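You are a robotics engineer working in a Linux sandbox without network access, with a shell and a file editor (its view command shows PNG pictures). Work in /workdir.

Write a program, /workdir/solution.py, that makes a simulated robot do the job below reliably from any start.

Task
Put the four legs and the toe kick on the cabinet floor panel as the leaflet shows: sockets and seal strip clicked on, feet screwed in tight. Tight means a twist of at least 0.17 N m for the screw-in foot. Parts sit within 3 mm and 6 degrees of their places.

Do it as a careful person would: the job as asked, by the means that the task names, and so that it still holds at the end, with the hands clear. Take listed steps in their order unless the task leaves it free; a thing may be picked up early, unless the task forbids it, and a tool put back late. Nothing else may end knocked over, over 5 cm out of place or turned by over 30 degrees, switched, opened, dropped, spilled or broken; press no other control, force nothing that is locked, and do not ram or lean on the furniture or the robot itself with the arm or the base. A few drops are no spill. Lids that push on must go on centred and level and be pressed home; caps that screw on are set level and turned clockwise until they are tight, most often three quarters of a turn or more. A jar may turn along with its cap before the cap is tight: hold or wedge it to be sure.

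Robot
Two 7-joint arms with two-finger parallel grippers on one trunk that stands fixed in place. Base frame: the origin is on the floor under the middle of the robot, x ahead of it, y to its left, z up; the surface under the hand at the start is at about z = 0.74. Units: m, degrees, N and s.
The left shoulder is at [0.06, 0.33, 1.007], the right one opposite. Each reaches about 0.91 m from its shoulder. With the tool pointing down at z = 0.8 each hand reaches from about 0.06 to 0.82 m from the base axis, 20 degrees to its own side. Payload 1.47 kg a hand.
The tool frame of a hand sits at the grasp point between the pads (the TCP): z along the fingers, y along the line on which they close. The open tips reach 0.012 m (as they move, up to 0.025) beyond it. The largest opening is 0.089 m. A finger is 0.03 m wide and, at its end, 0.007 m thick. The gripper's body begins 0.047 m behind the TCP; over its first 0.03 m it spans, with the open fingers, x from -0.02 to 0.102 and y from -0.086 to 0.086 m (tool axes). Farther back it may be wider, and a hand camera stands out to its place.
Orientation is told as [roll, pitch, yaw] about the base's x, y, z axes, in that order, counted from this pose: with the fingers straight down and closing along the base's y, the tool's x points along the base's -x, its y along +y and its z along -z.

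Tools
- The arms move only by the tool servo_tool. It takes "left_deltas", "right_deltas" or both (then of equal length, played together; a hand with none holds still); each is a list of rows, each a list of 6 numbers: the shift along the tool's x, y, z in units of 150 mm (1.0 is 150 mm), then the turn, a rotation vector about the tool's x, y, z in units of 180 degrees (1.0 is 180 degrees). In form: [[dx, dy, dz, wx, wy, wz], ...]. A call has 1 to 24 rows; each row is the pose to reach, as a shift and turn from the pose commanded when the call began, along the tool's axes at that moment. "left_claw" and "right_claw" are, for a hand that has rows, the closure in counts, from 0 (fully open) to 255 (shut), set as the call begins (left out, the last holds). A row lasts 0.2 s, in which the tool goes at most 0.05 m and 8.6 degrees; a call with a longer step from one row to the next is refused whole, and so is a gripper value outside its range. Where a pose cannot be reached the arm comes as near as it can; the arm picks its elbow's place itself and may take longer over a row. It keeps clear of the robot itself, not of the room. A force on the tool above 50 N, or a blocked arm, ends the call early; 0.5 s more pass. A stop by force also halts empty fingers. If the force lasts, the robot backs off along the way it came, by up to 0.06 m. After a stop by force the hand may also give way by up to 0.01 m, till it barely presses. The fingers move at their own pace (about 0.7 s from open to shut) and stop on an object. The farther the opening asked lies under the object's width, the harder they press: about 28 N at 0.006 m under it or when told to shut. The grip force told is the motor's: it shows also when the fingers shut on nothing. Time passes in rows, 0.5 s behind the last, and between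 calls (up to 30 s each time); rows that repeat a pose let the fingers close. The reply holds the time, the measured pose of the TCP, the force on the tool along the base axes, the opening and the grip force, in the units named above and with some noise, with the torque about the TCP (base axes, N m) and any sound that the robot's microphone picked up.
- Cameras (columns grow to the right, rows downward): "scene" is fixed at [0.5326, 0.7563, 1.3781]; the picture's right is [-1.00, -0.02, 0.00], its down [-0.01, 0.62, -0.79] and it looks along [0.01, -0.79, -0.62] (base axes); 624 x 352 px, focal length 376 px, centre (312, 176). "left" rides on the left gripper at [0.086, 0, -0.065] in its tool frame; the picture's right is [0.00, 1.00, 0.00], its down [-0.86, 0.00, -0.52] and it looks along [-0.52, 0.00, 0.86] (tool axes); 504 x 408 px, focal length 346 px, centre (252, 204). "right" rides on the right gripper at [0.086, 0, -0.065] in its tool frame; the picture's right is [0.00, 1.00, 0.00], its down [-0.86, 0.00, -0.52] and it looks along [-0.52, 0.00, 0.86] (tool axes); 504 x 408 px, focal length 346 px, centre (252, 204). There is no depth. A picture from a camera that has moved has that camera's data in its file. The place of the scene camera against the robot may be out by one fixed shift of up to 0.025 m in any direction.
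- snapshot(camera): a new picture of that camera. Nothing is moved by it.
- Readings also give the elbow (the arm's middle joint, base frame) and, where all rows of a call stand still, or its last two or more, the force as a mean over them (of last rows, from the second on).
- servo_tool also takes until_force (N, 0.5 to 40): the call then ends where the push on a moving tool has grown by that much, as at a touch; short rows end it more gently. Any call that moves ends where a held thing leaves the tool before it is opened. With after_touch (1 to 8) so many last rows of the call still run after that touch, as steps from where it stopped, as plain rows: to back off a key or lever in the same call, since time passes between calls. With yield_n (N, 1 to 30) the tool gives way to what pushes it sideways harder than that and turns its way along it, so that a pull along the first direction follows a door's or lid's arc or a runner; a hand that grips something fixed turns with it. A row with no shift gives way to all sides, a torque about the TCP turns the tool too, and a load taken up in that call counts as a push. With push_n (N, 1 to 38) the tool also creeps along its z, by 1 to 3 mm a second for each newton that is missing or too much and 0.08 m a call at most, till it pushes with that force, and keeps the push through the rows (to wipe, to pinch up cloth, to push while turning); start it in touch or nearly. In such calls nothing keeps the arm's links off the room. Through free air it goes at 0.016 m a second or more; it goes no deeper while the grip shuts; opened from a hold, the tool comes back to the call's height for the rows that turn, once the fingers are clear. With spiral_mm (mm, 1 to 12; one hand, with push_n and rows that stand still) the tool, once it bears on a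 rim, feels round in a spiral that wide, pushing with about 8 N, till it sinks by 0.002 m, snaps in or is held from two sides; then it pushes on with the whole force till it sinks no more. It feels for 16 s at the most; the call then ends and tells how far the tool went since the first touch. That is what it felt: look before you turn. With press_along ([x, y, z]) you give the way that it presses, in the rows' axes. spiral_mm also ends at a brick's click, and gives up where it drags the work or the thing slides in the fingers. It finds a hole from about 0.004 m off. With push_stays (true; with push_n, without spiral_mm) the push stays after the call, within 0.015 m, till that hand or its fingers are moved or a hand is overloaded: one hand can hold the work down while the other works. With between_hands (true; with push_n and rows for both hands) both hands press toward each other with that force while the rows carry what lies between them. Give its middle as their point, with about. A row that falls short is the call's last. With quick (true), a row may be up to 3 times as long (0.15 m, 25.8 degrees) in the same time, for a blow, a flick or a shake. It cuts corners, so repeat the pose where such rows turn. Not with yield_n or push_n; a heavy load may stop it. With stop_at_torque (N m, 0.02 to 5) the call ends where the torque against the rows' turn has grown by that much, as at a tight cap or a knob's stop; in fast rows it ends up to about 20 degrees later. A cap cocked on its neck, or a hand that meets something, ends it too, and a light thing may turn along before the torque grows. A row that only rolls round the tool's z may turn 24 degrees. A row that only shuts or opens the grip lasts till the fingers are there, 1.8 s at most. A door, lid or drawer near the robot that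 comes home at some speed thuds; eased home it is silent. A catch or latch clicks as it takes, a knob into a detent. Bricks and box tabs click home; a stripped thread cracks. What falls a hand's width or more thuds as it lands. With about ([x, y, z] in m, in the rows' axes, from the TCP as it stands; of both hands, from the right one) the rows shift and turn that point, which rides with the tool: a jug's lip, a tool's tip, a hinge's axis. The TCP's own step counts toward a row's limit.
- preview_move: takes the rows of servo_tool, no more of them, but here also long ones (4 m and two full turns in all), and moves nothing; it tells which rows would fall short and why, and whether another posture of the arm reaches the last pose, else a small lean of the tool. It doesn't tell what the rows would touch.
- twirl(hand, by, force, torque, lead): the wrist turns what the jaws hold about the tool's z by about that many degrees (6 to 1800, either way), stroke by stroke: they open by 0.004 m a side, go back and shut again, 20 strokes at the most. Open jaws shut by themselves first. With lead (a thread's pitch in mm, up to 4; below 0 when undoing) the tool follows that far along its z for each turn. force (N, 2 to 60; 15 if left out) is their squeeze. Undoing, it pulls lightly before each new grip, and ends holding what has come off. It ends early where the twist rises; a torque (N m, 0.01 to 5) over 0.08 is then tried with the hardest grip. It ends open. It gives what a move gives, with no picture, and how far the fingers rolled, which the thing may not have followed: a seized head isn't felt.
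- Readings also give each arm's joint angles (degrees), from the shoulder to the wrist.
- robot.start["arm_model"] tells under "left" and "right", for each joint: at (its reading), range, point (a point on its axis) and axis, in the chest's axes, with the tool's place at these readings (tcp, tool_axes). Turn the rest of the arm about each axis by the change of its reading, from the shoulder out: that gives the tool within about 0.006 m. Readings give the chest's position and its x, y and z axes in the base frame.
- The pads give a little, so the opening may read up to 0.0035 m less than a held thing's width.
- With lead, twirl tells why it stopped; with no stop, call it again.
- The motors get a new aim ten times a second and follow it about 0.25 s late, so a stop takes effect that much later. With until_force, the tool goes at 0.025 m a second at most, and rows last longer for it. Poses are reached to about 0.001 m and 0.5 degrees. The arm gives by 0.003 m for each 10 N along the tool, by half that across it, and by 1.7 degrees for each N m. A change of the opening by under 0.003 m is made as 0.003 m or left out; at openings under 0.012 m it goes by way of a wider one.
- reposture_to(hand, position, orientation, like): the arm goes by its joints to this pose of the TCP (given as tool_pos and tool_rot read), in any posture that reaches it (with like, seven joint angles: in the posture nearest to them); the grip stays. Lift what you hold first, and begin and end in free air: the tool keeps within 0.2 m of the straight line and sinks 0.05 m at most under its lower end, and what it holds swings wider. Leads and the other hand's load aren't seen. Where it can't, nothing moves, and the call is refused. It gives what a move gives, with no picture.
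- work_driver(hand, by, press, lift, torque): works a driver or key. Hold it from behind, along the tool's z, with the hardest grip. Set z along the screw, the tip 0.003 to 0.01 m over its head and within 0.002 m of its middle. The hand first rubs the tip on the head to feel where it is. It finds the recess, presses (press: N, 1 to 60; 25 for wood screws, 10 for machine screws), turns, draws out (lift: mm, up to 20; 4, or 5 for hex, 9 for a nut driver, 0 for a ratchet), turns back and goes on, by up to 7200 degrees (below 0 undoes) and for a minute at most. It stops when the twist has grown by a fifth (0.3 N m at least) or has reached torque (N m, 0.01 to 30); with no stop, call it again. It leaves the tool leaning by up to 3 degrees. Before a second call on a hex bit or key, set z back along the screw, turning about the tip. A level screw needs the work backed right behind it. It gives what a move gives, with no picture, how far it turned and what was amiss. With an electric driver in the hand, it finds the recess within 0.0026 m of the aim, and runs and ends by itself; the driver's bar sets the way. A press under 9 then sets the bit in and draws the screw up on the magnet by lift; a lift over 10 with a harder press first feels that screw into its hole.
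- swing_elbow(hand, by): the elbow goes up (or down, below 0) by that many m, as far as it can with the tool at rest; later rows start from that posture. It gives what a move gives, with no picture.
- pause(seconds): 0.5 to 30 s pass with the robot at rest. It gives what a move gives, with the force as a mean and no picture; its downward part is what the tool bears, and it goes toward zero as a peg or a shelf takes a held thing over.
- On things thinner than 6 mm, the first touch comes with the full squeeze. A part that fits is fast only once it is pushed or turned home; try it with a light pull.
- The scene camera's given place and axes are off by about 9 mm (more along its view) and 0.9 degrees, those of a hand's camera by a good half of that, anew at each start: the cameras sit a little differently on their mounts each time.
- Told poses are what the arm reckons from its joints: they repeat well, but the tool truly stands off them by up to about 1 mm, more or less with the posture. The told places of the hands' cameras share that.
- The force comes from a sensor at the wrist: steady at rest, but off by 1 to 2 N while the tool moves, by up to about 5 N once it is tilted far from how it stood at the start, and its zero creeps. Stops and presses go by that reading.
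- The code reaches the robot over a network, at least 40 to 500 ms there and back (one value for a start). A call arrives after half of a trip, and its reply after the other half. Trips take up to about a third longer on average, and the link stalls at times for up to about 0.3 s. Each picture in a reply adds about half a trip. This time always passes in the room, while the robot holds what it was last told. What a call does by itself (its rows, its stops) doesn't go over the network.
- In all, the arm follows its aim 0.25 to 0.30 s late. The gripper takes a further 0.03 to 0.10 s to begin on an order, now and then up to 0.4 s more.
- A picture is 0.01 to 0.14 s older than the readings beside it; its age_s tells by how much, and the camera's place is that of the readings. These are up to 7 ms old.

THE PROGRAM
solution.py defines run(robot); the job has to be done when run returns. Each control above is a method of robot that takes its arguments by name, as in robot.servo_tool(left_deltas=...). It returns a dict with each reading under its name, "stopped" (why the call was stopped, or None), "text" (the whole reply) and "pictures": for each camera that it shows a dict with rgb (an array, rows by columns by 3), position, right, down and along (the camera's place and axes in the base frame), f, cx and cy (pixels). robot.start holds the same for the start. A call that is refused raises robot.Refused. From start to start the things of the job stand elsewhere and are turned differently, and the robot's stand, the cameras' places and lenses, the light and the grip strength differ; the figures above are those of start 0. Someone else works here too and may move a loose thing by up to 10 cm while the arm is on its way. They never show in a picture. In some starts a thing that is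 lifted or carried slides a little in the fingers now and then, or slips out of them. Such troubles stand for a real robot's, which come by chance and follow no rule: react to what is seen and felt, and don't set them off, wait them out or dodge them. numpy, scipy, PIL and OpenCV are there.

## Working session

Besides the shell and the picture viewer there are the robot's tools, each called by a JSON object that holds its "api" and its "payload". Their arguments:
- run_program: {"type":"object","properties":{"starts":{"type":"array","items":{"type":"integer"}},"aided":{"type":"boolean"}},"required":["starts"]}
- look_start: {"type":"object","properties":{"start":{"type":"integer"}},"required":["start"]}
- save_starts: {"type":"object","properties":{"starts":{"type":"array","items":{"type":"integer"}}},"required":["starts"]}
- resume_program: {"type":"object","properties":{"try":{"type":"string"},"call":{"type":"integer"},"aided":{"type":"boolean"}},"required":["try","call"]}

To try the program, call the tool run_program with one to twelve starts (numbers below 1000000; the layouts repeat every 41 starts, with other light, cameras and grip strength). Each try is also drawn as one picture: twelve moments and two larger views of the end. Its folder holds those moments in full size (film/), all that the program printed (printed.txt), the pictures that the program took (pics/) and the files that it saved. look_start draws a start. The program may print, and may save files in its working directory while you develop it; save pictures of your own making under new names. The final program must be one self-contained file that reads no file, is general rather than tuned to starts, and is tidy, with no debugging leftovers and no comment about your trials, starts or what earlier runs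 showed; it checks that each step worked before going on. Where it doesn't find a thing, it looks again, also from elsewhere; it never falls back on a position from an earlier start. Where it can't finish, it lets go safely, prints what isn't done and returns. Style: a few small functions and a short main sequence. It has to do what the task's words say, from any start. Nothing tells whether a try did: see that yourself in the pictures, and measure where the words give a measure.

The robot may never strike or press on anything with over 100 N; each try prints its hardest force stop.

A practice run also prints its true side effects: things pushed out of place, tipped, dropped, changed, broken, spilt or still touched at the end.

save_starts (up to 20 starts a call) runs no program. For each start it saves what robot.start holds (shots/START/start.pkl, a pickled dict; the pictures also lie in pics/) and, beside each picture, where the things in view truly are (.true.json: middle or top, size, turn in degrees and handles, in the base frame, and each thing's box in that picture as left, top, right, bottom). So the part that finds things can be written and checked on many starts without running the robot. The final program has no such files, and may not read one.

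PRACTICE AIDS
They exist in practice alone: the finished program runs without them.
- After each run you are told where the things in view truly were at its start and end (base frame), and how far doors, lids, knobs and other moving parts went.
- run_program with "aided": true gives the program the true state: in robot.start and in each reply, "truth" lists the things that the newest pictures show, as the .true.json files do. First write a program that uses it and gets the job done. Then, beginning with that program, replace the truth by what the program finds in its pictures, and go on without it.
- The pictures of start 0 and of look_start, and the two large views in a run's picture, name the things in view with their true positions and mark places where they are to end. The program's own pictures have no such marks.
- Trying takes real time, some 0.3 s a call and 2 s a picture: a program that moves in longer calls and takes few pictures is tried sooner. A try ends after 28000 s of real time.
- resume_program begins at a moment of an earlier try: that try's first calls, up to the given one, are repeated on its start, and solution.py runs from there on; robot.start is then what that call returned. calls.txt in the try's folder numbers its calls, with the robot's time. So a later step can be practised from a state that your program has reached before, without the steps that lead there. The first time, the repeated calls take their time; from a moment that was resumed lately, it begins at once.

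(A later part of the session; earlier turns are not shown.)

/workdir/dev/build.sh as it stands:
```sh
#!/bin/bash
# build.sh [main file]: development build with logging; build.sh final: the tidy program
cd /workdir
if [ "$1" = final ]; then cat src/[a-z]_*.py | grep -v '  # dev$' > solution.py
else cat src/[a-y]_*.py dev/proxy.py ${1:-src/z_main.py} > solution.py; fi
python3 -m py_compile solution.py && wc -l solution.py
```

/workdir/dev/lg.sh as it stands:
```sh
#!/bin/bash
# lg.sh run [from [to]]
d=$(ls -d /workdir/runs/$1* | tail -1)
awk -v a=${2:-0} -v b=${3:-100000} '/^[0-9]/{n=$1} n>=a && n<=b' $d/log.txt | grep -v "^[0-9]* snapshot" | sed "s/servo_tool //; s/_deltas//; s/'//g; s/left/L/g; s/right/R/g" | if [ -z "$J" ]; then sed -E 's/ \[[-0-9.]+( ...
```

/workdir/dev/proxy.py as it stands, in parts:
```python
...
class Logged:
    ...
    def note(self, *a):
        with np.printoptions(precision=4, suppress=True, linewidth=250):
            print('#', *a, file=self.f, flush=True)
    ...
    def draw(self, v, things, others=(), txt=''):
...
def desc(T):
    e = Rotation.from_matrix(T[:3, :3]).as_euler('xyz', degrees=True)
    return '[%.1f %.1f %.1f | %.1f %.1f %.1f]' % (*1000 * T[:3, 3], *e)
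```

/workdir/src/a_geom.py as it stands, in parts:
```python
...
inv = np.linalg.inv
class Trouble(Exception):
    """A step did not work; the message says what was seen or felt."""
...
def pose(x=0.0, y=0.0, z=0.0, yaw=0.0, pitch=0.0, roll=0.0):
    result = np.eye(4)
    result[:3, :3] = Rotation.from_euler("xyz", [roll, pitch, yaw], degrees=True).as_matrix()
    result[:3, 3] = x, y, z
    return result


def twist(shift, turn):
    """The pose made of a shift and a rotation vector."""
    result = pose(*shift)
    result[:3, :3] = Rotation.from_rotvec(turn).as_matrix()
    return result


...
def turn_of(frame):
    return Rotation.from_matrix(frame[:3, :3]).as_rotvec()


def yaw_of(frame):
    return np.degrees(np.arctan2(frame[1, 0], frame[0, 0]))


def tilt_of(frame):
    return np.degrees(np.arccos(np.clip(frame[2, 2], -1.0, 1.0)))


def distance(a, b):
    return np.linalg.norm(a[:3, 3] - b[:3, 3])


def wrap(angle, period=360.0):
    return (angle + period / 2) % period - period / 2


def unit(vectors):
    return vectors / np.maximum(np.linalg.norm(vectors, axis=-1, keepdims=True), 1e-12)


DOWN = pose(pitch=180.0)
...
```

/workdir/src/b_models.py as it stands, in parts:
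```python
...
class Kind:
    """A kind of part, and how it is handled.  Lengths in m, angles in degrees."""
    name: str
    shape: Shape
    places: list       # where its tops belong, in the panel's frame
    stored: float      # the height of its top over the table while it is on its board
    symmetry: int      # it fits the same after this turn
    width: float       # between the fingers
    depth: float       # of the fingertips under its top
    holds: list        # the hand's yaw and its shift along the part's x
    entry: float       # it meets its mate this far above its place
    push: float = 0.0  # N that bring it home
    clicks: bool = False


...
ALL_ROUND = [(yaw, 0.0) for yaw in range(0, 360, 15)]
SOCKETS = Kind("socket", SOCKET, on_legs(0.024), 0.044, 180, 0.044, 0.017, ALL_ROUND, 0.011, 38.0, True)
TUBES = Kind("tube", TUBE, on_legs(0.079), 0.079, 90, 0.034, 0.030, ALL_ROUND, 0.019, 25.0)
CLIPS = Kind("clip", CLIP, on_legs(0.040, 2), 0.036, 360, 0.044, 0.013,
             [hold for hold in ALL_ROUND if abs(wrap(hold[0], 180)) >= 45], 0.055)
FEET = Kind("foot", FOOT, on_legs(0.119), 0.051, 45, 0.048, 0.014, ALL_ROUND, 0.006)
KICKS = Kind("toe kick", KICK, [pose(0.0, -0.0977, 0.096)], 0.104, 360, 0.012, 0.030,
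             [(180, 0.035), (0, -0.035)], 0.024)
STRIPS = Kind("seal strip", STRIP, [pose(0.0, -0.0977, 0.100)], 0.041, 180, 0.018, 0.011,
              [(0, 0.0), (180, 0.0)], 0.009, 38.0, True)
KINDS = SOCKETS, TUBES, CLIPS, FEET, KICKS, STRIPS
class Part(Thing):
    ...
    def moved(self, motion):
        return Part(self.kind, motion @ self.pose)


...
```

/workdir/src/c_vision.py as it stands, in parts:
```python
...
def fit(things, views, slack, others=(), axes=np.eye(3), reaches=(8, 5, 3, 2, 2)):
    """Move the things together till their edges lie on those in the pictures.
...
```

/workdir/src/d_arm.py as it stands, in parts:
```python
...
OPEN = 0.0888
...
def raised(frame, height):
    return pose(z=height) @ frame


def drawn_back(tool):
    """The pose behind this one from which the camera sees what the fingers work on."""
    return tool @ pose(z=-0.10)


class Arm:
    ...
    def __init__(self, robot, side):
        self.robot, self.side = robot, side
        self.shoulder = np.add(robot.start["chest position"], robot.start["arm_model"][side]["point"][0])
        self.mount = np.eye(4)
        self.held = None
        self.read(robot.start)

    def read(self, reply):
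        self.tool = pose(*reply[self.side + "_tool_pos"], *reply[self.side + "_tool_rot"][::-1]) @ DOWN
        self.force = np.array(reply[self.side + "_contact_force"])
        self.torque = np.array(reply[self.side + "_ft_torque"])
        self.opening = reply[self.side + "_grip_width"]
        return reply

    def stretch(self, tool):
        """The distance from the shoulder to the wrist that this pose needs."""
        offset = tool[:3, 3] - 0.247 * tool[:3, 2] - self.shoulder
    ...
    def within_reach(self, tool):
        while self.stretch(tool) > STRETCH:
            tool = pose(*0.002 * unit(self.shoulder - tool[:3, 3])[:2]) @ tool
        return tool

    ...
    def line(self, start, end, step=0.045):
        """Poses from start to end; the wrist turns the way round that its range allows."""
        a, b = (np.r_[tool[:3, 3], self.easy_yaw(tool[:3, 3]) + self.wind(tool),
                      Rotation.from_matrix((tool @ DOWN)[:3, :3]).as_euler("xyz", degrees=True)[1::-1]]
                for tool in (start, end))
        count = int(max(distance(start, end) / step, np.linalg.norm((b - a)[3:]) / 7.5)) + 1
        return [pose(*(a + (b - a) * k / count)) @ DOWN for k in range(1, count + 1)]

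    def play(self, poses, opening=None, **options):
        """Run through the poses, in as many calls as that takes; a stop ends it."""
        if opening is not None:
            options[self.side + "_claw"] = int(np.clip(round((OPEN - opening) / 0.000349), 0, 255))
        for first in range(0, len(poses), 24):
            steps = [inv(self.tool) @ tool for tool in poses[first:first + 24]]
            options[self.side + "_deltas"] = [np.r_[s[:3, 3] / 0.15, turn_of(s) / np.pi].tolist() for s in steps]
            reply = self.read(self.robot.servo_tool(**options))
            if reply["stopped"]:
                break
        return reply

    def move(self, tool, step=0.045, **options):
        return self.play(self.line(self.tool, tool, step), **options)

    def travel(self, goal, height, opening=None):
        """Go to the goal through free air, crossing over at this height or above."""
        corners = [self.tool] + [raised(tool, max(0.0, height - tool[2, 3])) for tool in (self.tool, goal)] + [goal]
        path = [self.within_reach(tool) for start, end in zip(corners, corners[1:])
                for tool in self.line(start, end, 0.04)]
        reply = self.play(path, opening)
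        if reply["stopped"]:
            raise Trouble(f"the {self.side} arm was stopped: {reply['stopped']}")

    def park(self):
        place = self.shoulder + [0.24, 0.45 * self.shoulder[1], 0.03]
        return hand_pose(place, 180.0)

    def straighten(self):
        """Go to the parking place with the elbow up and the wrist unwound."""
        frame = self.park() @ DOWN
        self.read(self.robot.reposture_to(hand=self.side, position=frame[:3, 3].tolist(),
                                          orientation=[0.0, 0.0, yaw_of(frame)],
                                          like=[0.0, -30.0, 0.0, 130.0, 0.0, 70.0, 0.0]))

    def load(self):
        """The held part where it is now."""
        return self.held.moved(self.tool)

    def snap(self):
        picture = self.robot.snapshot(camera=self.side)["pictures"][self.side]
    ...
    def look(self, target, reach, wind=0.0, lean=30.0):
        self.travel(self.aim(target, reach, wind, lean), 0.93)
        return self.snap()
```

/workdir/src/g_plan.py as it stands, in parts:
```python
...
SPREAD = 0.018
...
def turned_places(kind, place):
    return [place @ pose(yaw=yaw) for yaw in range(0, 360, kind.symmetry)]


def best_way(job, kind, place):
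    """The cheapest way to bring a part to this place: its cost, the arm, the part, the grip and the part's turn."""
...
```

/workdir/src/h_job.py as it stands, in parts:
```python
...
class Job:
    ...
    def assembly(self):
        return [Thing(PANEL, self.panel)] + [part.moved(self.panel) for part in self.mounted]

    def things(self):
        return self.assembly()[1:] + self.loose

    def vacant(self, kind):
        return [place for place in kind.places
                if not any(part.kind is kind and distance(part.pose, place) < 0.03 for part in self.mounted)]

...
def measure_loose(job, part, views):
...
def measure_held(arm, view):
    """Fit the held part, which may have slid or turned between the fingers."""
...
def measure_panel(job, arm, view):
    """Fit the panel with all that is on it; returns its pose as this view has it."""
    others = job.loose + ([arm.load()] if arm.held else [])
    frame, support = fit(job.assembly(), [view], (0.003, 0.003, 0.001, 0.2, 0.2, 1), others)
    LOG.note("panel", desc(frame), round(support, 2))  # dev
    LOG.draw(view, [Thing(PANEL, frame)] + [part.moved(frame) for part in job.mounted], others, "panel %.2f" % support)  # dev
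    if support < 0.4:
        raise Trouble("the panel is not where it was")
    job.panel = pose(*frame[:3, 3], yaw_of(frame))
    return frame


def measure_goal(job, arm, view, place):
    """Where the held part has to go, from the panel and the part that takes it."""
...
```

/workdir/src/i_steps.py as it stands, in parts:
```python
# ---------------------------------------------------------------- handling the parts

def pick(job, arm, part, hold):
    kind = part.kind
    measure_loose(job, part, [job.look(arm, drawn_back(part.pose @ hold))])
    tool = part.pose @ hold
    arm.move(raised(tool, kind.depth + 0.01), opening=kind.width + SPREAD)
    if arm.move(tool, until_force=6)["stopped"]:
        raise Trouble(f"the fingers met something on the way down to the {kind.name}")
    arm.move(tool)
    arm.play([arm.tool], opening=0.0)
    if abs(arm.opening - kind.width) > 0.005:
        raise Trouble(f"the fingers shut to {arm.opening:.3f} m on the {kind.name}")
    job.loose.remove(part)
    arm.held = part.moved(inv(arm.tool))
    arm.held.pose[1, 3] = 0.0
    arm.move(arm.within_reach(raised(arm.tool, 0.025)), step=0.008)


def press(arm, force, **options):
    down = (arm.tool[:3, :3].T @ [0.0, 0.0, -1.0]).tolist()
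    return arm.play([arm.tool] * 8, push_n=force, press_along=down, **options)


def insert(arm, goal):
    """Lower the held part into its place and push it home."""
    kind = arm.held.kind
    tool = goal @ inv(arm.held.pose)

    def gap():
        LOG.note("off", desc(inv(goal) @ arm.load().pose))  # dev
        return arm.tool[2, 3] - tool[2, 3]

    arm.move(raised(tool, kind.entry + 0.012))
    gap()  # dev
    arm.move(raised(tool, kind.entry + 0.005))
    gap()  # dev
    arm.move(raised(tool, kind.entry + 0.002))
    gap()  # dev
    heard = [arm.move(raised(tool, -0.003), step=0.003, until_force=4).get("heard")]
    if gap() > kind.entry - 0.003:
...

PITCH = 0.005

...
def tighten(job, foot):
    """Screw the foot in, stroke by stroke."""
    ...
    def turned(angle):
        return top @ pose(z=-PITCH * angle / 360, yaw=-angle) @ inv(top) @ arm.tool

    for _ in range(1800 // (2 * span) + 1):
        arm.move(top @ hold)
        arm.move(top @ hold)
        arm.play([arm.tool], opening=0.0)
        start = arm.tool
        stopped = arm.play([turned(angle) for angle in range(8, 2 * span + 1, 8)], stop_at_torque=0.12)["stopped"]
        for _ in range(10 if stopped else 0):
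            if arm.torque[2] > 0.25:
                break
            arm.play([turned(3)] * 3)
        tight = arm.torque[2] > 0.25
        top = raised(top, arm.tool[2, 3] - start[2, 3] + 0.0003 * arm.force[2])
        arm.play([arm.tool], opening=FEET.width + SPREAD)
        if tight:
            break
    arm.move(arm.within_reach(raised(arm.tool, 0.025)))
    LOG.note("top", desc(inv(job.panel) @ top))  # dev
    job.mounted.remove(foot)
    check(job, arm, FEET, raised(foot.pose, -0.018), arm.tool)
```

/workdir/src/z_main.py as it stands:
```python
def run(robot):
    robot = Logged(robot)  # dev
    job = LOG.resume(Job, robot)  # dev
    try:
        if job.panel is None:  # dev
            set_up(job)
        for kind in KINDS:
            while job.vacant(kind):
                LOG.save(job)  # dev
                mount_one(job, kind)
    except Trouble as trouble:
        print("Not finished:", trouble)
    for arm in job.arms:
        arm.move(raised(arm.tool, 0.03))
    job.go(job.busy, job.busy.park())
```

```bash
cd /workdir; W=260 dev/lg.sh 012_start0 44 100 | head -60; ls runs/009_start0 runs/008_start0 | head -30; cat runs/012_start20/printed.txt
```

```text
# candidate tube [456.9 -226.4 818.6 | -0.0 0.0 -4.9] 0.78 0.87
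# candidate tube [535.3 -226.9 819.1 | 0.0 0.0 -0.9] 0.73 0.86
# candidate tube [691.6 -227.6 819.6 | -0.0 -0.0 -2.1] 0.71 0.86
# candidate tube [613.5 -227.4 820.0 | -0.0 0.0 -0.6] 0.7 0.89
# candidate tube [473.4 -314.3 818.2 | -0.0 -0.0 -0.0] 0.21 0.18
# candidate tube [540.5 -309.7 819.2 | 0.0 0.0 -0.2] 0.18 0.24
# candidate foot [456.7 -306.0 790.4 | -0.0 -0.0 -0.2] 0.68 0.69
# candidate foot [533.9 -306.4 789.6 | -0.0 -0.0 0.1] 0.64 0.62
# candidate foot [691.6 -306.3 790.4 | -0.0 0.0 -0.4] 0.63 0.57
# candidate foot [612.2 -306.4 790.3 | -0.0 -0.0 -0.1] 0.62 0.52
# candidate foot [696.3 -233.2 791.0 | 0.0 -0.0 -0.2] 0.28 0.32
# candidate foot [606.6 -229.9 790.3 | 0.0 -0.0 -0.2] 0.28 0.31
# candidate seal strip [574.2 -389.8 782.1 | -0.0 0.0 179.7] 0.66 0.79
# candidate seal strip [574.6 -407.7 781.2 | 0.0 -0.0 179.9] 0.44 0.41
# candidate seal strip [577.9 -177.5 777.2 | -0.0 -0.0 179.8] 0.44 0.34
# STATE 44
# ===== socket R cost 0.5 [454.8 228.6 784.2 | 0.0 0.0 -93.9] -> [105.0 100.0 24.0 | 0.0 0.0 180.0] lean 0
45 R_claw=0,R=24 t=102.8 | [0.4727,0.1412,0.922] [-0.3,2.0,-78.4] [-0.3,0.0,0.3] [0.0,-0.04,0.01] 0.0888
46 R_claw=0,R=5 t=104.8 | [0.4549,0.2285,0.8911] [0.1,-0.2,-49.2] [-0.3,0.1,0.2] [-0.02,-0.03,0.01] 0.0888
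# loose socket [1.0 0.9 -0.5 | -0.0 0.0 -0.1] 0.82
48 R_claw=77,R=2 t=106.7 | [0.4552,0.2271,0.817] [0.1,0.1,-48.8] [-0.4,0.5,-0.2] [-0.06,-0.04,0.01] 0.0622
49 until_force=6,R=1 t=108.6 | [0.4555,0.2276,0.7902] [0.1,0.1,-48.8] [-0.3,0.2,0.3] [-0.02,-0.04,0.01] 0.0622
50 R=1 t=109.6 | [0.4555,0.2277,0.7904] [-0.2,-0.3,-49.3] [-0.1,0.3,0.3] [-0.03,0.0,0.0] 0.0622
51 R_claw=254,R=1 t=111.6 | [0.4559,0.228,0.7905] [-0.2,-0.3,-49.3] [-0.3,0.2,0.5] [-0.02,-0.05,0.01] 0.044
52 R=4 t=113.2 | [0.4559,0.2276,0.8161] [-0.2,-0.3,-49.3] [-0.2,0.2,-0.2] [-0.02,-0.03,0.01] 0.044
53 R=24 t=118.8 | [0.657,-0.0737,0.917] [-0.4,-0.2,155.3] [-0.4,0.7,0.0] [-0.08,-0.05,0.02] 0.044
54 R=4 t=121.2 | [0.6841,-0.1168,0.8889] [0.3,0.0,133.3] [-0.2,0.2,0.0] [-0.02,-0.02,0.02] 0.044
# held socket [-2.0 0.2 0.9 | -0.1 0.5 0.1] [1.3 1.5 -0.9 | -0.3 0.4 -0.2] [0.6055 0.35  ]
# panel [588.4 -8.2 758.2 | -0.2 0.0 -91.9] 0.87
56 R=2 t=123.8 | [0.6868,-0.1188,0.8115] [-0.2,-0.9,132.9] [-0.2,0.2,0.0] [-0.04,-0.03,0.01] 0.0437
# off [-0.7 -0.3 22.0 | 0.1 -0.0 -0.0]
57 R=1 t=124.8 | [0.6868,-0.1171,0.8064] [-0.4,-0.6,132.9] [0.0,0.4,0.3] [-0.04,-0.02,0.0] 0.0437
# off [1.0 -0.3 16.9 | -0.3 0.1 -0.1]
58 R=1 t=125.9 | [0.6854,-0.1188,0.8018] [-0.4,-0.6,132.9] [-0.3,0.3,-0.1] [-0.04,-0.03,0.0] 0.0437
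# off [-0.8 1.0 12.3 | -0.3 0.1 -0.1]
59 until_force=4,R=6 t=127.4 | [0.6858,-0.1185,0.7993] [-0.1,-0.9,132.9] [-0.6,0.2,0.7] [-0.02,-0.03,0.0] 0.0437 >> row 3: TOUCH; cmd=line
# off [-0.5 0.7 9.8 | 0.2 0.1 -0.0]
60 push_n=8.0,press_along=[0.016, 0.002, 1.0],spiral_mm=4,R=8 t=144.9 | [0.687,-0.1177,0.7989] [-0.5,-0.3,132.2] [0.6,-1.1,8.1] [-0.21,-0.08,0.01] 0.0437 >> the R tool went since the first touch: [0.001, 0.0002, -0.0006]
# off [0.4 -0.6 9.4 | -0.5 0.2 -0.8]
61 L=1 t=145.9 | [0.3,0.4788,1.0681] [-0.2,0.1,179.8] [0.5,-0.1,0.1] [0.03,0.07,0.01] 0.0888
62 R=1 t=147.1 | [0.6841,-0.1175,0.8224] [-0.5,-1.0,132.7] [-0.3,0.7,0.6] [-0.1,-0.04,0.01] 0.0437
63 R=18 t=151.6 | [0.3015,-0.4781,1.0395] [0.1,-0.2,-180.0] [-0.2,0.5,0.1] [-0.06,-0.03,0.01] 0.0437
runs/008_start0:
calls.txt
film
film.png
log.txt
pics
printed.txt
solution.py

runs/009_start0:
calls.txt
film
film.png
log.txt
pics
printed.txt
solution.py
Not finished: the socket does not sit in its place
```

```bash
cd /workdir; grep -h -o "stopped in row.*" runs/0*/calls.txt 2>/dev/null | sort | uniq -c | sort -rn | head; head -c 1500 runs/013_start0/calls.txt; echo; grep -h ">>" runs/00*/log.txt | sed 's/.*>>//' | sed -E 's/row [0-9]+/row N/; s/\[[-0-9., ]+\]/[..]/' | sort | uniq -c | sort -rn | head -20
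```

```text
1 3.5 s reposture_to
2 7.1 s servo_tool
3 9.6 s servo_tool
4 11.0 s servo_tool
5 12.4 s servo_tool
6 13.9 s servo_tool
7 15.3 s servo_tool
8 16.8 s servo_tool
9 18.2 s servo_tool
10 19.6 s servo_tool
11 22.9 s servo_tool
12 23.9 s servo_tool
13 27.9 s servo_tool
14 30.4 s servo_tool
15 31.9 s servo_tool
16 33.3 s servo_tool
17 34.7 s servo_tool
18 36.1 s servo_tool
19 37.6 s servo_tool
20 39.1 s servo_tool
21 40.5 s servo_tool
22 41.9 s servo_tool
23 45.6 s servo_tool
24 46.8 s servo_tool
25 52.4 s servo_tool
26 54.1 s servo_tool
27 56.5 s servo_tool
28 57.9 s servo_tool
29 59.3 s servo_tool
30 60.8 s servo_tool
31 62.3 s servo_tool
32 63.7 s servo_tool
33 65.1 s servo_tool
34 66.5 s servo_tool
35 68.0 s servo_tool
36 69.5 s servo_tool
37 70.9 s servo_tool
38 75.0 s servo_tool
39 76.8 s servo_tool
40 81.4 s servo_tool
41 83.6 s servo_tool
42 85.0 s servo_tool
43 86.5 s servo_tool
44 87.9 s servo_tool
45 89.3 s servo_tool
46 90.9 s servo_tool
47 92.4 s servo_tool
48 93.9 s servo_tool
49 95.4 s servo_tool
50 96.8 s servo_tool
51 99.0 s servo_tool
52 103.6 s servo_tool
53 105.5 s servo_tool
54 110.8 s servo_tool

      3  fingers rolled: 360.0 / strokes: 3 KEYS ['fingers rolled', 'strokes']
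      1  the right tool went since the first touch: [..] KEYS ["right joints allow a turn about the tool's z of", 'the right tool went since the first touch']
      1  the right tool went since the first touch: [..] / stopped in row N (right hand): it sank and bears again, or is held from two sides; the commanded pose is now the measured one
      1  the left tool went since the first touch: [..] KEYS ["left joints allow a turn about the tool's z of", 'the left tool went since the first touch']
      1  the left tool went since the first touch: [..] / heard: snap / stopped in row N (left hand): it sank and bears again, or is held from two sides; the commanded pose is now the measured one
      1  stopped in row N (right hand): the force on the tool changed by as much as was asked; the commanded pose now lies on the row's line, as far along as the tool got
      1  stopped in row N (left hand): the force on the tool changed by as much as was asked; the commanded pose now lies on the row's line, as far along as the tool got
      1  row N: the torque grew by the amount asked; cmd=meas
      1  row N: TOUCH; the commanded pose now lies on the row's line, as far along as the tool got KEYS ["right joints allow a turn about the tool's z of", 'stopped in row 4 (right hand)']
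      1  row N: TOUCH; the commanded pose now lies on the row's line, as far along as the tool got KEYS ["left joints allow a turn about the tool's z of", 'stopped in row 13 (left hand)']
      1  right hand out of reach, approached as far as the arm can: row N (row 7: the arm is stretched; short by 0.017 m and 7.0 degrees)
      1  right hand out of reach, approached as far as the arm can: row N (row 4: the arm is stretched; short by 0.011 m and 3.0 degrees)
      1  left hand out of reach, approached as far as the arm can: row N (row 6: the arm is stretched; short by 0.013 m and 5.0 degrees)
      1  left hand out of reach, approached as far as the arm can: row N (row 6: the arm is stretched; short by 0.006 m and 2.0 degrees)
      1  heard: snap KEYS ["left joints allow a turn about the tool's z of", 'heard']
```

```bash
cd /workdir; J= W=230 dev/lg.sh 009 | tail -60
```

```text
1 R=4,R_claw=77 t=338.5 | [0.5359,0.0984,0.8715] [0.1,0.1,-60.4] [0.1,-0.2,0.1] [0.05,0.02,0.01] 0.0625
2 R=1,R_claw=255 t=340.4 | [0.5355,0.0982,0.8706] [0.1,0.1,-60.3] [0.1,-0.1,-0.1] [0.03,0.02,0.01] 0.05
3 stop_at_torque=0.25,R=10 t=343.2 | [0.5362,0.0969,0.8693] [0.3,0.0,-160.8] [-0.1,-2.5,0.0] [-0.27,0.01,0.04] 0.05
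4 R=3 t=344.7 | [0.5362,0.0969,0.8693] [0.3,0.1,-160.8] [0.0,-2.6,-0.1] [-0.25,0.0,0.04] 0.05
5 R=1,R_claw=77 t=345.9 | [0.5362,0.0989,0.8701] [-0.2,0.2,-160.3] [-0.1,-0.3,-0.4] [0.05,-0.01,0.0] 0.0614
6 R=13,R_claw=77 t=349.3 | [0.5357,0.0967,0.8693] [0.0,0.0,-59.9] [0.1,-0.1,-0.2] [0.03,0.02,0.0] 0.0614
7 R=1,R_claw=255 t=351.0 | [0.5356,0.097,0.8695] [0.0,0.1,-60.0] [-0.1,-0.1,-0.3] [0.03,0.0,0.01] 0.0488
8 stop_at_torque=0.25,R=10 t=353.8 | [0.5352,0.0971,0.8686] [0.3,-0.4,-141.9] [-0.3,-0.5,-0.4] [0.03,-0.01,-0.23] 0.0488 >> row 10: the torque grew by the amount asked; cmd=meas
9 R=3 t=355.2 | [0.5353,0.097,0.8686] [0.3,-0.4,-141.9] [-0.2,-0.3,-0.5] [0.04,0.0,-0.25] 0.0488
10 R=3 t=356.6 | [0.5352,0.097,0.8685] [0.3,-0.3,-142.6] [-0.2,-0.3,-0.4] [0.04,-0.01,-0.12] 0.0488
11 R=3 t=358.1 | [0.5352,0.097,0.8685] [0.3,-0.3,-143.5] [0.1,-0.1,-0.3] [0.01,0.01,-0.01] 0.0488
12 R=3 t=359.6 | [0.5351,0.0971,0.8685] [0.3,-0.3,-144.5] [0.2,0.1,-0.2] [0.05,0.03,0.0] 0.0488
13 R=3 t=361.0 | [0.5351,0.097,0.8685] [0.3,-0.3,-145.5] [0.0,-0.1,-0.1] [0.0,0.01,0.01] 0.0488
14 R=3 t=362.5 | [0.5351,0.097,0.8685] [0.3,-0.3,-146.3] [-0.1,-0.2,-0.3] [0.01,0.01,0.11] 0.0488
15 R=3 t=364.0 | [0.535,0.097,0.8685] [0.3,-0.3,-146.9] [-0.1,-0.2,-0.2] [0.03,-0.01,0.22] 0.0488
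16 R=3 t=365.4 | [0.535,0.097,0.8685] [0.4,-0.2,-147.9] [-0.2,-0.3,-0.2] [0.06,-0.03,0.3] 0.0488
17 R=3 t=366.9 | [0.535,0.097,0.8685] [0.4,-0.2,-148.9] [0.0,-0.2,-0.2] [0.05,0.01,0.31] 0.0488
18 R=1,R_claw=77 t=368.1 | [0.535,0.097,0.8686] [0.4,-0.2,-149.4] [0.0,0.0,-0.4] [0.03,0.01,0.01] 0.0622
19 R=2 t=369.4 | [0.5365,0.0979,0.9307] [0.3,-0.1,-149.4] [-0.1,0.0,0.1] [0.02,-0.01,0.01] 0.0622
```

```bash
cd /workdir; python3 - <<'EOF'
import re
p='src/d_arm.py'; s=open(p).read()
s=s.replace('''        self.held = None
        self.read(robot.start)
''','''        self.held = None
        self.sounds = []
        self.read(robot.start)
        self.order = self.tool
''')
s=s.replace('''        self.opening = reply[self.side + "_grip_width"]
        return reply
''','''        self.opening = reply[self.side + "_grip_width"]
        if reply.get("heard"):
            self.sounds.append(str(reply["heard"]))
        return reply
''')
old=s[s.index("    def play(self"):s.index("    def travel(self")]
new='''    def play(self, poses, opening=None, **options):
        """Run through the poses, in as many calls as that takes; returns why it was stopped, if it was."""
        if opening is not None:
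            options[self.side + "_claw"] = int(np.clip(round((OPEN - opening) / 0.000349), 0, 255))
        for first in range(0, len(poses), 24):
            rows = poses[first:first + 24]
            steps = [inv(self.order) @ tool for tool in rows]
            options[self.side + "_deltas"] = [np.r_[s[:3, 3] / 0.15, turn_of(s) / np.pi].tolist() for s in steps]
            stopped = self.read(self.robot.servo_tool(**options))["stopped"]
            self.follow(rows, stopped)
            if stopped:
                return stopped
        return None

    def follow(self, rows, stopped):
        """Keep track of the commanded pose; a share of the arm's miss is made up for in the next move."""
        if stopped and "until_force" and "line" in stopped:
            self.order = min(rows, key=lambda tool: distance(tool, self.tool))
            self.order = raised(self.order, self.tool[2, 3] - self.order[2, 3])
        elif stopped:
            self.order = self.tool
        elif np.linalg.norm(self.force) > 4.0:
            self.order = rows[-1]
        else:
            miss = inv(rows[-1]) @ self.tool
            share = 0.4 if np.linalg.norm(miss[:3, 3]) < 0.003 else 1.0
            self.order = rows[-1] @ twist(share * miss[:3, 3], share * turn_of(miss))

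    def move(self, tool, step=0.045, **options):
        return self.play(self.line(self.order, tool, step), **options)

    def set_fingers(self, opening):
        self.play([self.order], opening)

    def push_down(self, tool, force):
        """Lower the tool to this pose and bear on it with this force; the slant keeps the push upright."""
        inward = unit((self.shoulder - tool[:3, 3]) * [1, 1, 0])
        beyond = pose(*force / 1000 * (0.3 * inward - [0, 0, 1])) @ tool
        step = max(0.002, (distance(self.order, tool) + distance(tool, beyond)) / 21)
        if not self.play(self.line(self.order, tool, step) + self.line(tool, beyond, step), until_force=force):
            self.move(self.tool)

'''
s=s.replace(old,new)
s=s.replace('''        corners = [self.tool] + [raised(tool, max(0.0, height - tool[2, 3])) for tool in (self.tool, goal)] + [goal]''','''        corners = [self.order] + [raised(tool, max(0.0, height - tool[2, 3])) for tool in (self.order, goal)] + [goal]''')
s=s.replace('''        reply = self.play(path, opening)
        if reply["stopped"]:
            raise Trouble(f"the {self.side} arm was stopped: {reply['stopped']}")
''','''        stopped = self.play(path, opening)
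        if stopped:
            raise Trouble(f"the {self.side} arm was stopped: {stopped}")
''')
s=s.replace('''like=[0.0, -30.0, 0.0, 130.0, 0.0, 70.0, 0.0]))
''','''like=[0.0, -30.0, 0.0, 130.0, 0.0, 70.0, 0.0]))
        self.order = self.tool
''')
s=s.replace('if stopped and "until_force" and "line" in stopped:','if stopped and "line" in stopped:')
open(p,'w').write(s)

p='src/i_steps.py'; s=open(p).read()
old=s[:s.index("PITCH = 0.005")]
new='''# ---------------------------------------------------------------- handling the parts

NUDGES = [(0.0, 0.0), (0.0, 0.0)] + [(radius * np.cos(angle), radius * np.sin(angle))
                                     for radius in (0.0013, 0.0025) for angle in np.radians([0, 120, 240, 60, 180, 300])]


def pick(job, arm, part, hold):
    kind = part.kind
    measure_loose(job, part, [job.look(arm, drawn_back(part.pose @ hold))])
    tool = part.pose @ hold
    arm.move(raised(tool, kind.depth + 0.01), opening=kind.width + SPREAD)
    if arm.move(tool, step=0.005, until_force=6):
        raise Trouble(f"the fingers met something on the way down to the {kind.name}")
    arm.move(tool)
    arm.set_fingers(0.0)
    if abs(arm.opening - kind.width) > 0.005:
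        raise Trouble(f"the fingers shut to {arm.opening:.3f} m on the {kind.name}")
    job.loose.remove(part)
    arm.held = part.moved(inv(arm.tool))
    arm.held.pose[1, 3] = 0.0
    arm.move(arm.within_reach(raised(arm.order, 0.025)), step=0.008)


def insert(arm, goal):
    """Lower the held part into its place and push it home; tells whether it went in."""
    kind = arm.held.kind
    tool = goal @ inv(arm.held.pose)
    arm.move(raised(tool, kind.entry + 0.012))
    LOG.note("off", desc(inv(goal) @ arm.load().pose))  # dev
    arm.move(raised(tool, kind.entry + 0.003), step=0.004)
    LOG.note("off", desc(inv(goal) @ arm.load().pose))  # dev
    arm.sounds.clear()
    arm.push_down(tool, kind.feel)
    LOG.note("off", desc(inv(goal) @ arm.load().pose))  # dev
    if arm.tool[2, 3] - tool[2, 3] > kind.entry - 0.004:
        return False
    if kind.push:
        arm.push_down(tool, kind.push)
        LOG.note("off", desc(inv(goal) @ arm.load().pose))  # dev
    return arm.tool[2, 3] - tool[2, 3] < 0.002 and (bool(arm.sounds) or not kind.clicks)


def seat(job, arm, place, hold):
    """Put the held part in its place; where it does not go in, look again and feel round for the way."""
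    kind = arm.held.kind
    for nudge in NUDGES:
        view = job.look(arm, drawn_back(job.panel @ place @ hold))
        measure_held(arm, view)
        place = min(turned_places(kind, place),
                    key=lambda turned: abs(wrap(yaw_of(job.panel @ turned) - yaw_of(arm.load().pose))))
        hold = inv(arm.held.pose)
        if insert(arm, pose(*nudge) @ measure_goal(job, arm, view, place)):
            return place
        arm.move(raised(arm.order, kind.entry + 0.005), step=0.008)
    raise Trouble(f"the {kind.name} does not go in")


def release(arm):
    part, arm.held = arm.load(), None
    arm.set_fingers(min(OPEN, part.kind.width + SPREAD))
    arm.move(arm.within_reach(raised(arm.order, part.kind.depth + 0.008)), step=0.01)
    return part


def check(job, arm, kind, place, tool):
    """Look at a part in its place and note how it sits."""
    view = job.look(arm, drawn_back(tool))
    others = job.things()
    part = Part(kind, place)
    job.mounted.append(part)
    panel = measure_panel(job, arm, view)
    frame, support = fit([part.moved(panel)], [view], (0.002, 0.002, 0.001, 0.5, 0.5, 3), others)
    frame = inv(panel) @ frame
    LOG.note("check", kind.name, desc(inv(place) @ frame), round(support, 2))  # dev
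    LOG.draw(view, [Part(kind, panel @ frame)], others, "check %.2f" % support)  # dev
    if support < 0.35 or distance(frame, place) > 0.003:
        raise Trouble(f"the {kind.name} does not sit in its place")
    if kind in (CLIPS, KICKS):
        part.pose = frame


def mount_one(job, kind):
    _, arm, part, hold, place = max((best_way(job, kind, place) for place in job.vacant(kind)), key=lambda way: way[0])
    LOG.note("=====", kind.name, arm.side, "cost %.1f" % _, desc(part.pose), "->", desc(place), "lean", round(tilt_of(hold @ DOWN)))  # dev
    pick(job, arm, part, hold)
    place = seat(job, arm, place, hold)
    tool = arm.tool
    release(arm)
    check(job, arm, kind, place, tool)
    if kind is FEET:
        tighten(job, job.mounted[-1])


'''
s=s.replace(old,new)
s=s.replace('''@ inv(top) @ arm.tool

''','''@ inv(top) @ arm.order

''')
s=s.replace('arm.play([arm.tool], opening=0.0)','arm.set_fingers(0.0)').replace('arm.play([arm.tool], opening=FEET.width + SPREAD)','arm.set_fingers(FEET.width + SPREAD)')
s=s.replace('stop_at_torque=0.12)["stopped"]','stop_at_torque=0.12)').replace("arm.move(arm.within_reach(raised(arm.tool, 0.025)))","arm.move(arm.within_reach(raised(arm.order, 0.025)))")
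open(p,'w').write(s)

p='src/b_models.py'; s=open(p).read()
s=s.replace('''    push: float = 0.0  # N that bring it home
''','''    feel: float        # N with which it is led in
    push: float = 0.0  # N that bring it home
''')
s=s.replace("ALL_ROUND, 0.011, 38.0, True)","ALL_ROUND, 0.011, 12.0, 38.0, True)").replace("ALL_ROUND, 0.019, 25.0)","ALL_ROUND, 0.019, 12.0, 38.0)")
s=s.replace(">= 45], 0.055)",">= 45], 0.055, 8.0)").replace("ALL_ROUND, 0.006)","ALL_ROUND, 0.006, 5.0)").replace("(0, -0.035)], 0.024)","(0, -0.035)], 0.024, 10.0)").replace("0.009, 38.0, True)","0.009, 10.0, 38.0, True)")
open(p,'w').write(s)

p='src/h_job.py'; s=open(p).read()
s=s.replace('''    frame, support = fit(job.assembly(), [view], (0.003, 0.003, 0.001, 0.2, 0.2, 1), others)
''','''    frame, support = fit(job.assembly(), [view], (0.003, 0.003, 0.001, 0.1, 0.1, 1), others)
    if support < 0.55:
        wide = fit(job.assembly(), [view], (0.01, 0.01, 0.001, 0.1, 0.1, 3), others, reaches=(20, 14, 8, 5, 3, 2, 2))
        LOG.note("wide", round(support, 2), round(wide[1], 2))  # dev
        frame, support = max((frame, support), wide, key=lambda result: result[1])
''')
open(p,'w').write(s)
EOF
sed -i 's/arm.move(raised(arm.tool, 0.03))/arm.move(raised(arm.order, 0.03))/' src/z_main.py; dev/build.sh
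```

```text
1043 solution.py
```

{"api": "run_program", "payload": {"starts": [0,1,20]}}

```text
start 0: the program ran to its end; ended at 1055 s after 528 calls; force stops 0; side effects: lg foot4 is still touched; picture: runs/014_start0/film.png
truly, at the start (base frame, m): cabinet floor panel middle [0.589, -0.009, 0.749], turned -92.0 degrees; leg tube middle [0.458, -0.227, 0.782], turned -90.0 degrees; leg tube middle [0.536, -0.227, 0.782], turned -90.0 degrees; leg tube middle [0.614, -0.227, 0.782], turned -90.0 degrees; leg tube middle [0.692, -0.227, 0.782], turned -90.0 degrees; toe kick clip middle [0.663, 0.303, 0.768], turned -94.0 degrees; toe kick clip middle [0.657, 0.214, 0.768], turned -94.0 degrees; toe kick middle [0.58, 0.387, 0.796], turned 176.0 degrees; leg socket middle [0.463, 0.318, 0.766], turned -94.0 degrees; screw-in foot middle [0.458, -0.307, 0.768], turned -90.0 degrees; leg socket middle [0.456, 0.228, 0.766], turned -94.0 degrees; screw-in foot middle [0.536, -0.307, 0.768], turned -90.0 degrees; leg socket middle [0.554, 0.311, 0.766], turned -94.0 degrees; screw-in foot middle [0.614, -0.307, 0.768], turned -90.0 degrees; leg socket middle [0.548, 0.221, 0.766], turned -94.0 degrees; screw-in foot middle [0.692, -0.307, 0.768], turned -90.0 degrees
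truly, at the end (base frame, m): cabinet floor panel middle [0.59, -0.008, 0.749], turned -92.0 degrees; leg tube middle [0.693, 0.093, 0.8], turned 87.0 degrees; leg tube middle [0.531, -0.112, 0.8], turned 88.0 degrees; leg tube middle [0.686, -0.116, 0.8], turned -93.0 degrees; leg tube middle [0.538, 0.098, 0.8], turned -2.0 degrees; toe kick clip middle [0.532, 0.098, 0.79], turned -94.0 degrees; toe kick clip middle [0.525, -0.112, 0.79], turned -93.0 degrees; toe kick middle [0.58, 0.387, 0.796], turned 176.0 degrees; leg socket middle [0.531, -0.112, 0.764], turned -92.0 degrees; screw-in foot middle [0.693, 0.093, 0.836], turned 180.0 degrees; leg socket middle [0.686, -0.116, 0.765], turned 88.0 degrees; screw-in foot middle [0.686, -0.116, 0.836], turned 95.0 degrees; leg socket middle [0.538, 0.098, 0.764], turned 88.0 degrees; screw-in foot middle [0.614, -0.307, 0.768], turned -90.0 degrees; leg socket middle [0.693, 0.093, 0.764], turned -92.0 degrees; screw-in foot middle [0.299, -0.479, 1.006], turned -147.0 degrees
Not finished: the foot is not seen between the fingers

start 1: the program ran to its end; ended at 688 s after 327 calls; force stops 0; side effects: lg leg4 is still touched; picture: runs/014_start1/film.png
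truly, at the start (base frame, m): cabinet floor panel middle [0.637, -0.001, 0.749], turned -90.0 degrees; leg tube middle [0.512, -0.217, 0.782], turned -93.0 degrees; leg tube middle [0.59, -0.221, 0.782], turned -93.0 degrees; leg tube middle [0.667, -0.225, 0.782], turned -93.0 degrees; leg tube middle [0.745, -0.229, 0.782], turned -93.0 degrees; toe kick clip middle [0.712, 0.32, 0.768], turned -101.0 degrees; toe kick clip middle [0.695, 0.232, 0.768], turned -101.0 degrees; toe kick middle [0.64, 0.413, 0.796], turned 169.0 degrees; leg socket middle [0.515, 0.359, 0.766], turned -101.0 degrees; screw-in foot middle [0.507, -0.296, 0.768], turned -93.0 degrees; leg socket middle [0.498, 0.271, 0.766], turned -101.0 degrees; screw-in foot middle [0.585, -0.301, 0.768], turned -93.0 degrees; leg socket middle [0.605, 0.341, 0.766], turned -101.0 degrees; screw-in foot middle [0.663, -0.305, 0.768], turned -93.0 degrees; leg socket middle [0.588, 0.253, 0.766], turned -101.0 degrees; screw-in foot middle [0.741, -0.309, 0.768], turned -93.0 degrees
truly, at the end (base frame, m): cabinet floor panel middle [0.64, -0.001, 0.749], turned -90.0 degrees; leg tube middle [0.74, -0.106, 0.8], turned -91.0 degrees; leg tube middle [0.739, 0.104, 0.8], turned 0.0 degrees; leg tube middle [0.584, 0.103, 0.8], turned 90.0 degrees; leg tube middle [0.295, -0.478, 0.984], turned -108.0 degrees; toe kick clip middle [0.712, 0.32, 0.768], turned -101.0 degrees; toe kick clip middle [0.695, 0.232, 0.768], turned -101.0 degrees; toe kick middle [0.64, 0.413, 0.796], turned 169.0 degrees; leg socket middle [0.584, 0.104, 0.764], turned 90.0 degrees; screw-in foot middle [0.507, -0.296, 0.768], turned -93.0 degrees; leg socket middle [0.74, -0.106, 0.764], turned -90.0 degrees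; screw-in foot middle [0.585, -0.301, 0.768], turned -93.0 degrees; leg socket middle [0.585, -0.106, 0.765], turned -90.0 degrees; screw-in foot middle [0.663, -0.305, 0.768], turned -93.0 degrees; leg socket middle [0.739, 0.104, 0.765], turned -90.0 degrees; screw-in foot middle [0.741, -0.309, 0.768], turned -93.0 degrees
Not finished: the tube is not seen between the fingers

start 20: the program ran to its end; ended at 627 s after 394 calls; force stops 0; side effects: lg foot4 is still touched; picture: runs/014_start20/film.png
truly, at the start (base frame, m): cabinet floor panel middle [0.389, 0.006, 0.749], turned 90.0 degrees; leg tube middle [0.313, -0.232, 0.782], turned -95.0 degrees; leg tube middle [0.391, -0.238, 0.782], turned -95.0 degrees; leg tube middle [0.468, -0.245, 0.782], turned -95.0 degrees; leg tube middle [0.546, -0.251, 0.782], turned -95.0 degrees; toe kick clip middle [0.53, 0.322, 0.768], turned -88.0 degrees; toe kick clip middle [0.533, 0.232, 0.768], turned -88.0 degrees; toe kick middle [0.439, 0.397, 0.796], turned -178.0 degrees; leg socket middle [0.329, 0.316, 0.766], turned -88.0 degrees; screw-in foot middle [0.306, -0.311, 0.768], turned -95.0 degrees; leg socket middle [0.332, 0.226, 0.766], turned -88.0 degrees; screw-in foot middle [0.384, -0.318, 0.768], turned -95.0 degrees; leg socket middle [0.421, 0.319, 0.766], turned -88.0 degrees; screw-in foot middle [0.462, -0.324, 0.768], turned -95.0 degrees; leg socket middle [0.424, 0.229, 0.766], turned -88.0 degrees; screw-in foot middle [0.539, -0.331, 0.768], turned -95.0 degrees
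truly, at the end (base frame, m): cabinet floor panel middle [0.388, 0.007, 0.749], turned 90.0 degrees; leg tube middle [0.287, 0.112, 0.8], turned 90.0 degrees; leg tube middle [0.288, -0.098, 0.8], turned -90.0 degrees; leg tube middle [0.443, 0.112, 0.8], turned 0.0 degrees; toe kick clip middle [0.449, 0.113, 0.79], turned 90.0 degrees; toe kick clip middle [0.449, -0.099, 0.79], turned 91.0 degrees; toe kick middle [0.439, 0.397, 0.796], turned -178.0 degrees; leg socket middle [0.443, 0.112, 0.764], turned 90.0 degrees; screw-in foot middle [0.306, -0.311, 0.768], turned -95.0 degrees; leg socket middle [0.287, -0.098, 0.764], turned 90.0 degrees; screw-in foot middle [0.384, -0.318, 0.768], turned -95.0 degrees; leg socket middle [0.442, -0.098, 0.764], turned -90.0 degrees; leg socket middle [0.288, 0.112, 0.764], turned -90.0 degrees; screw-in foot middle [0.301, -0.479, 1.006], turned -35.0 degrees; seal strip middle [0.416, -0.404, 0.774], turned -5.0 degrees; leg board middle [0.423, -0.319, 0.758], turned -95.0 degrees
Not finished: the foot is not seen between the fingers
```

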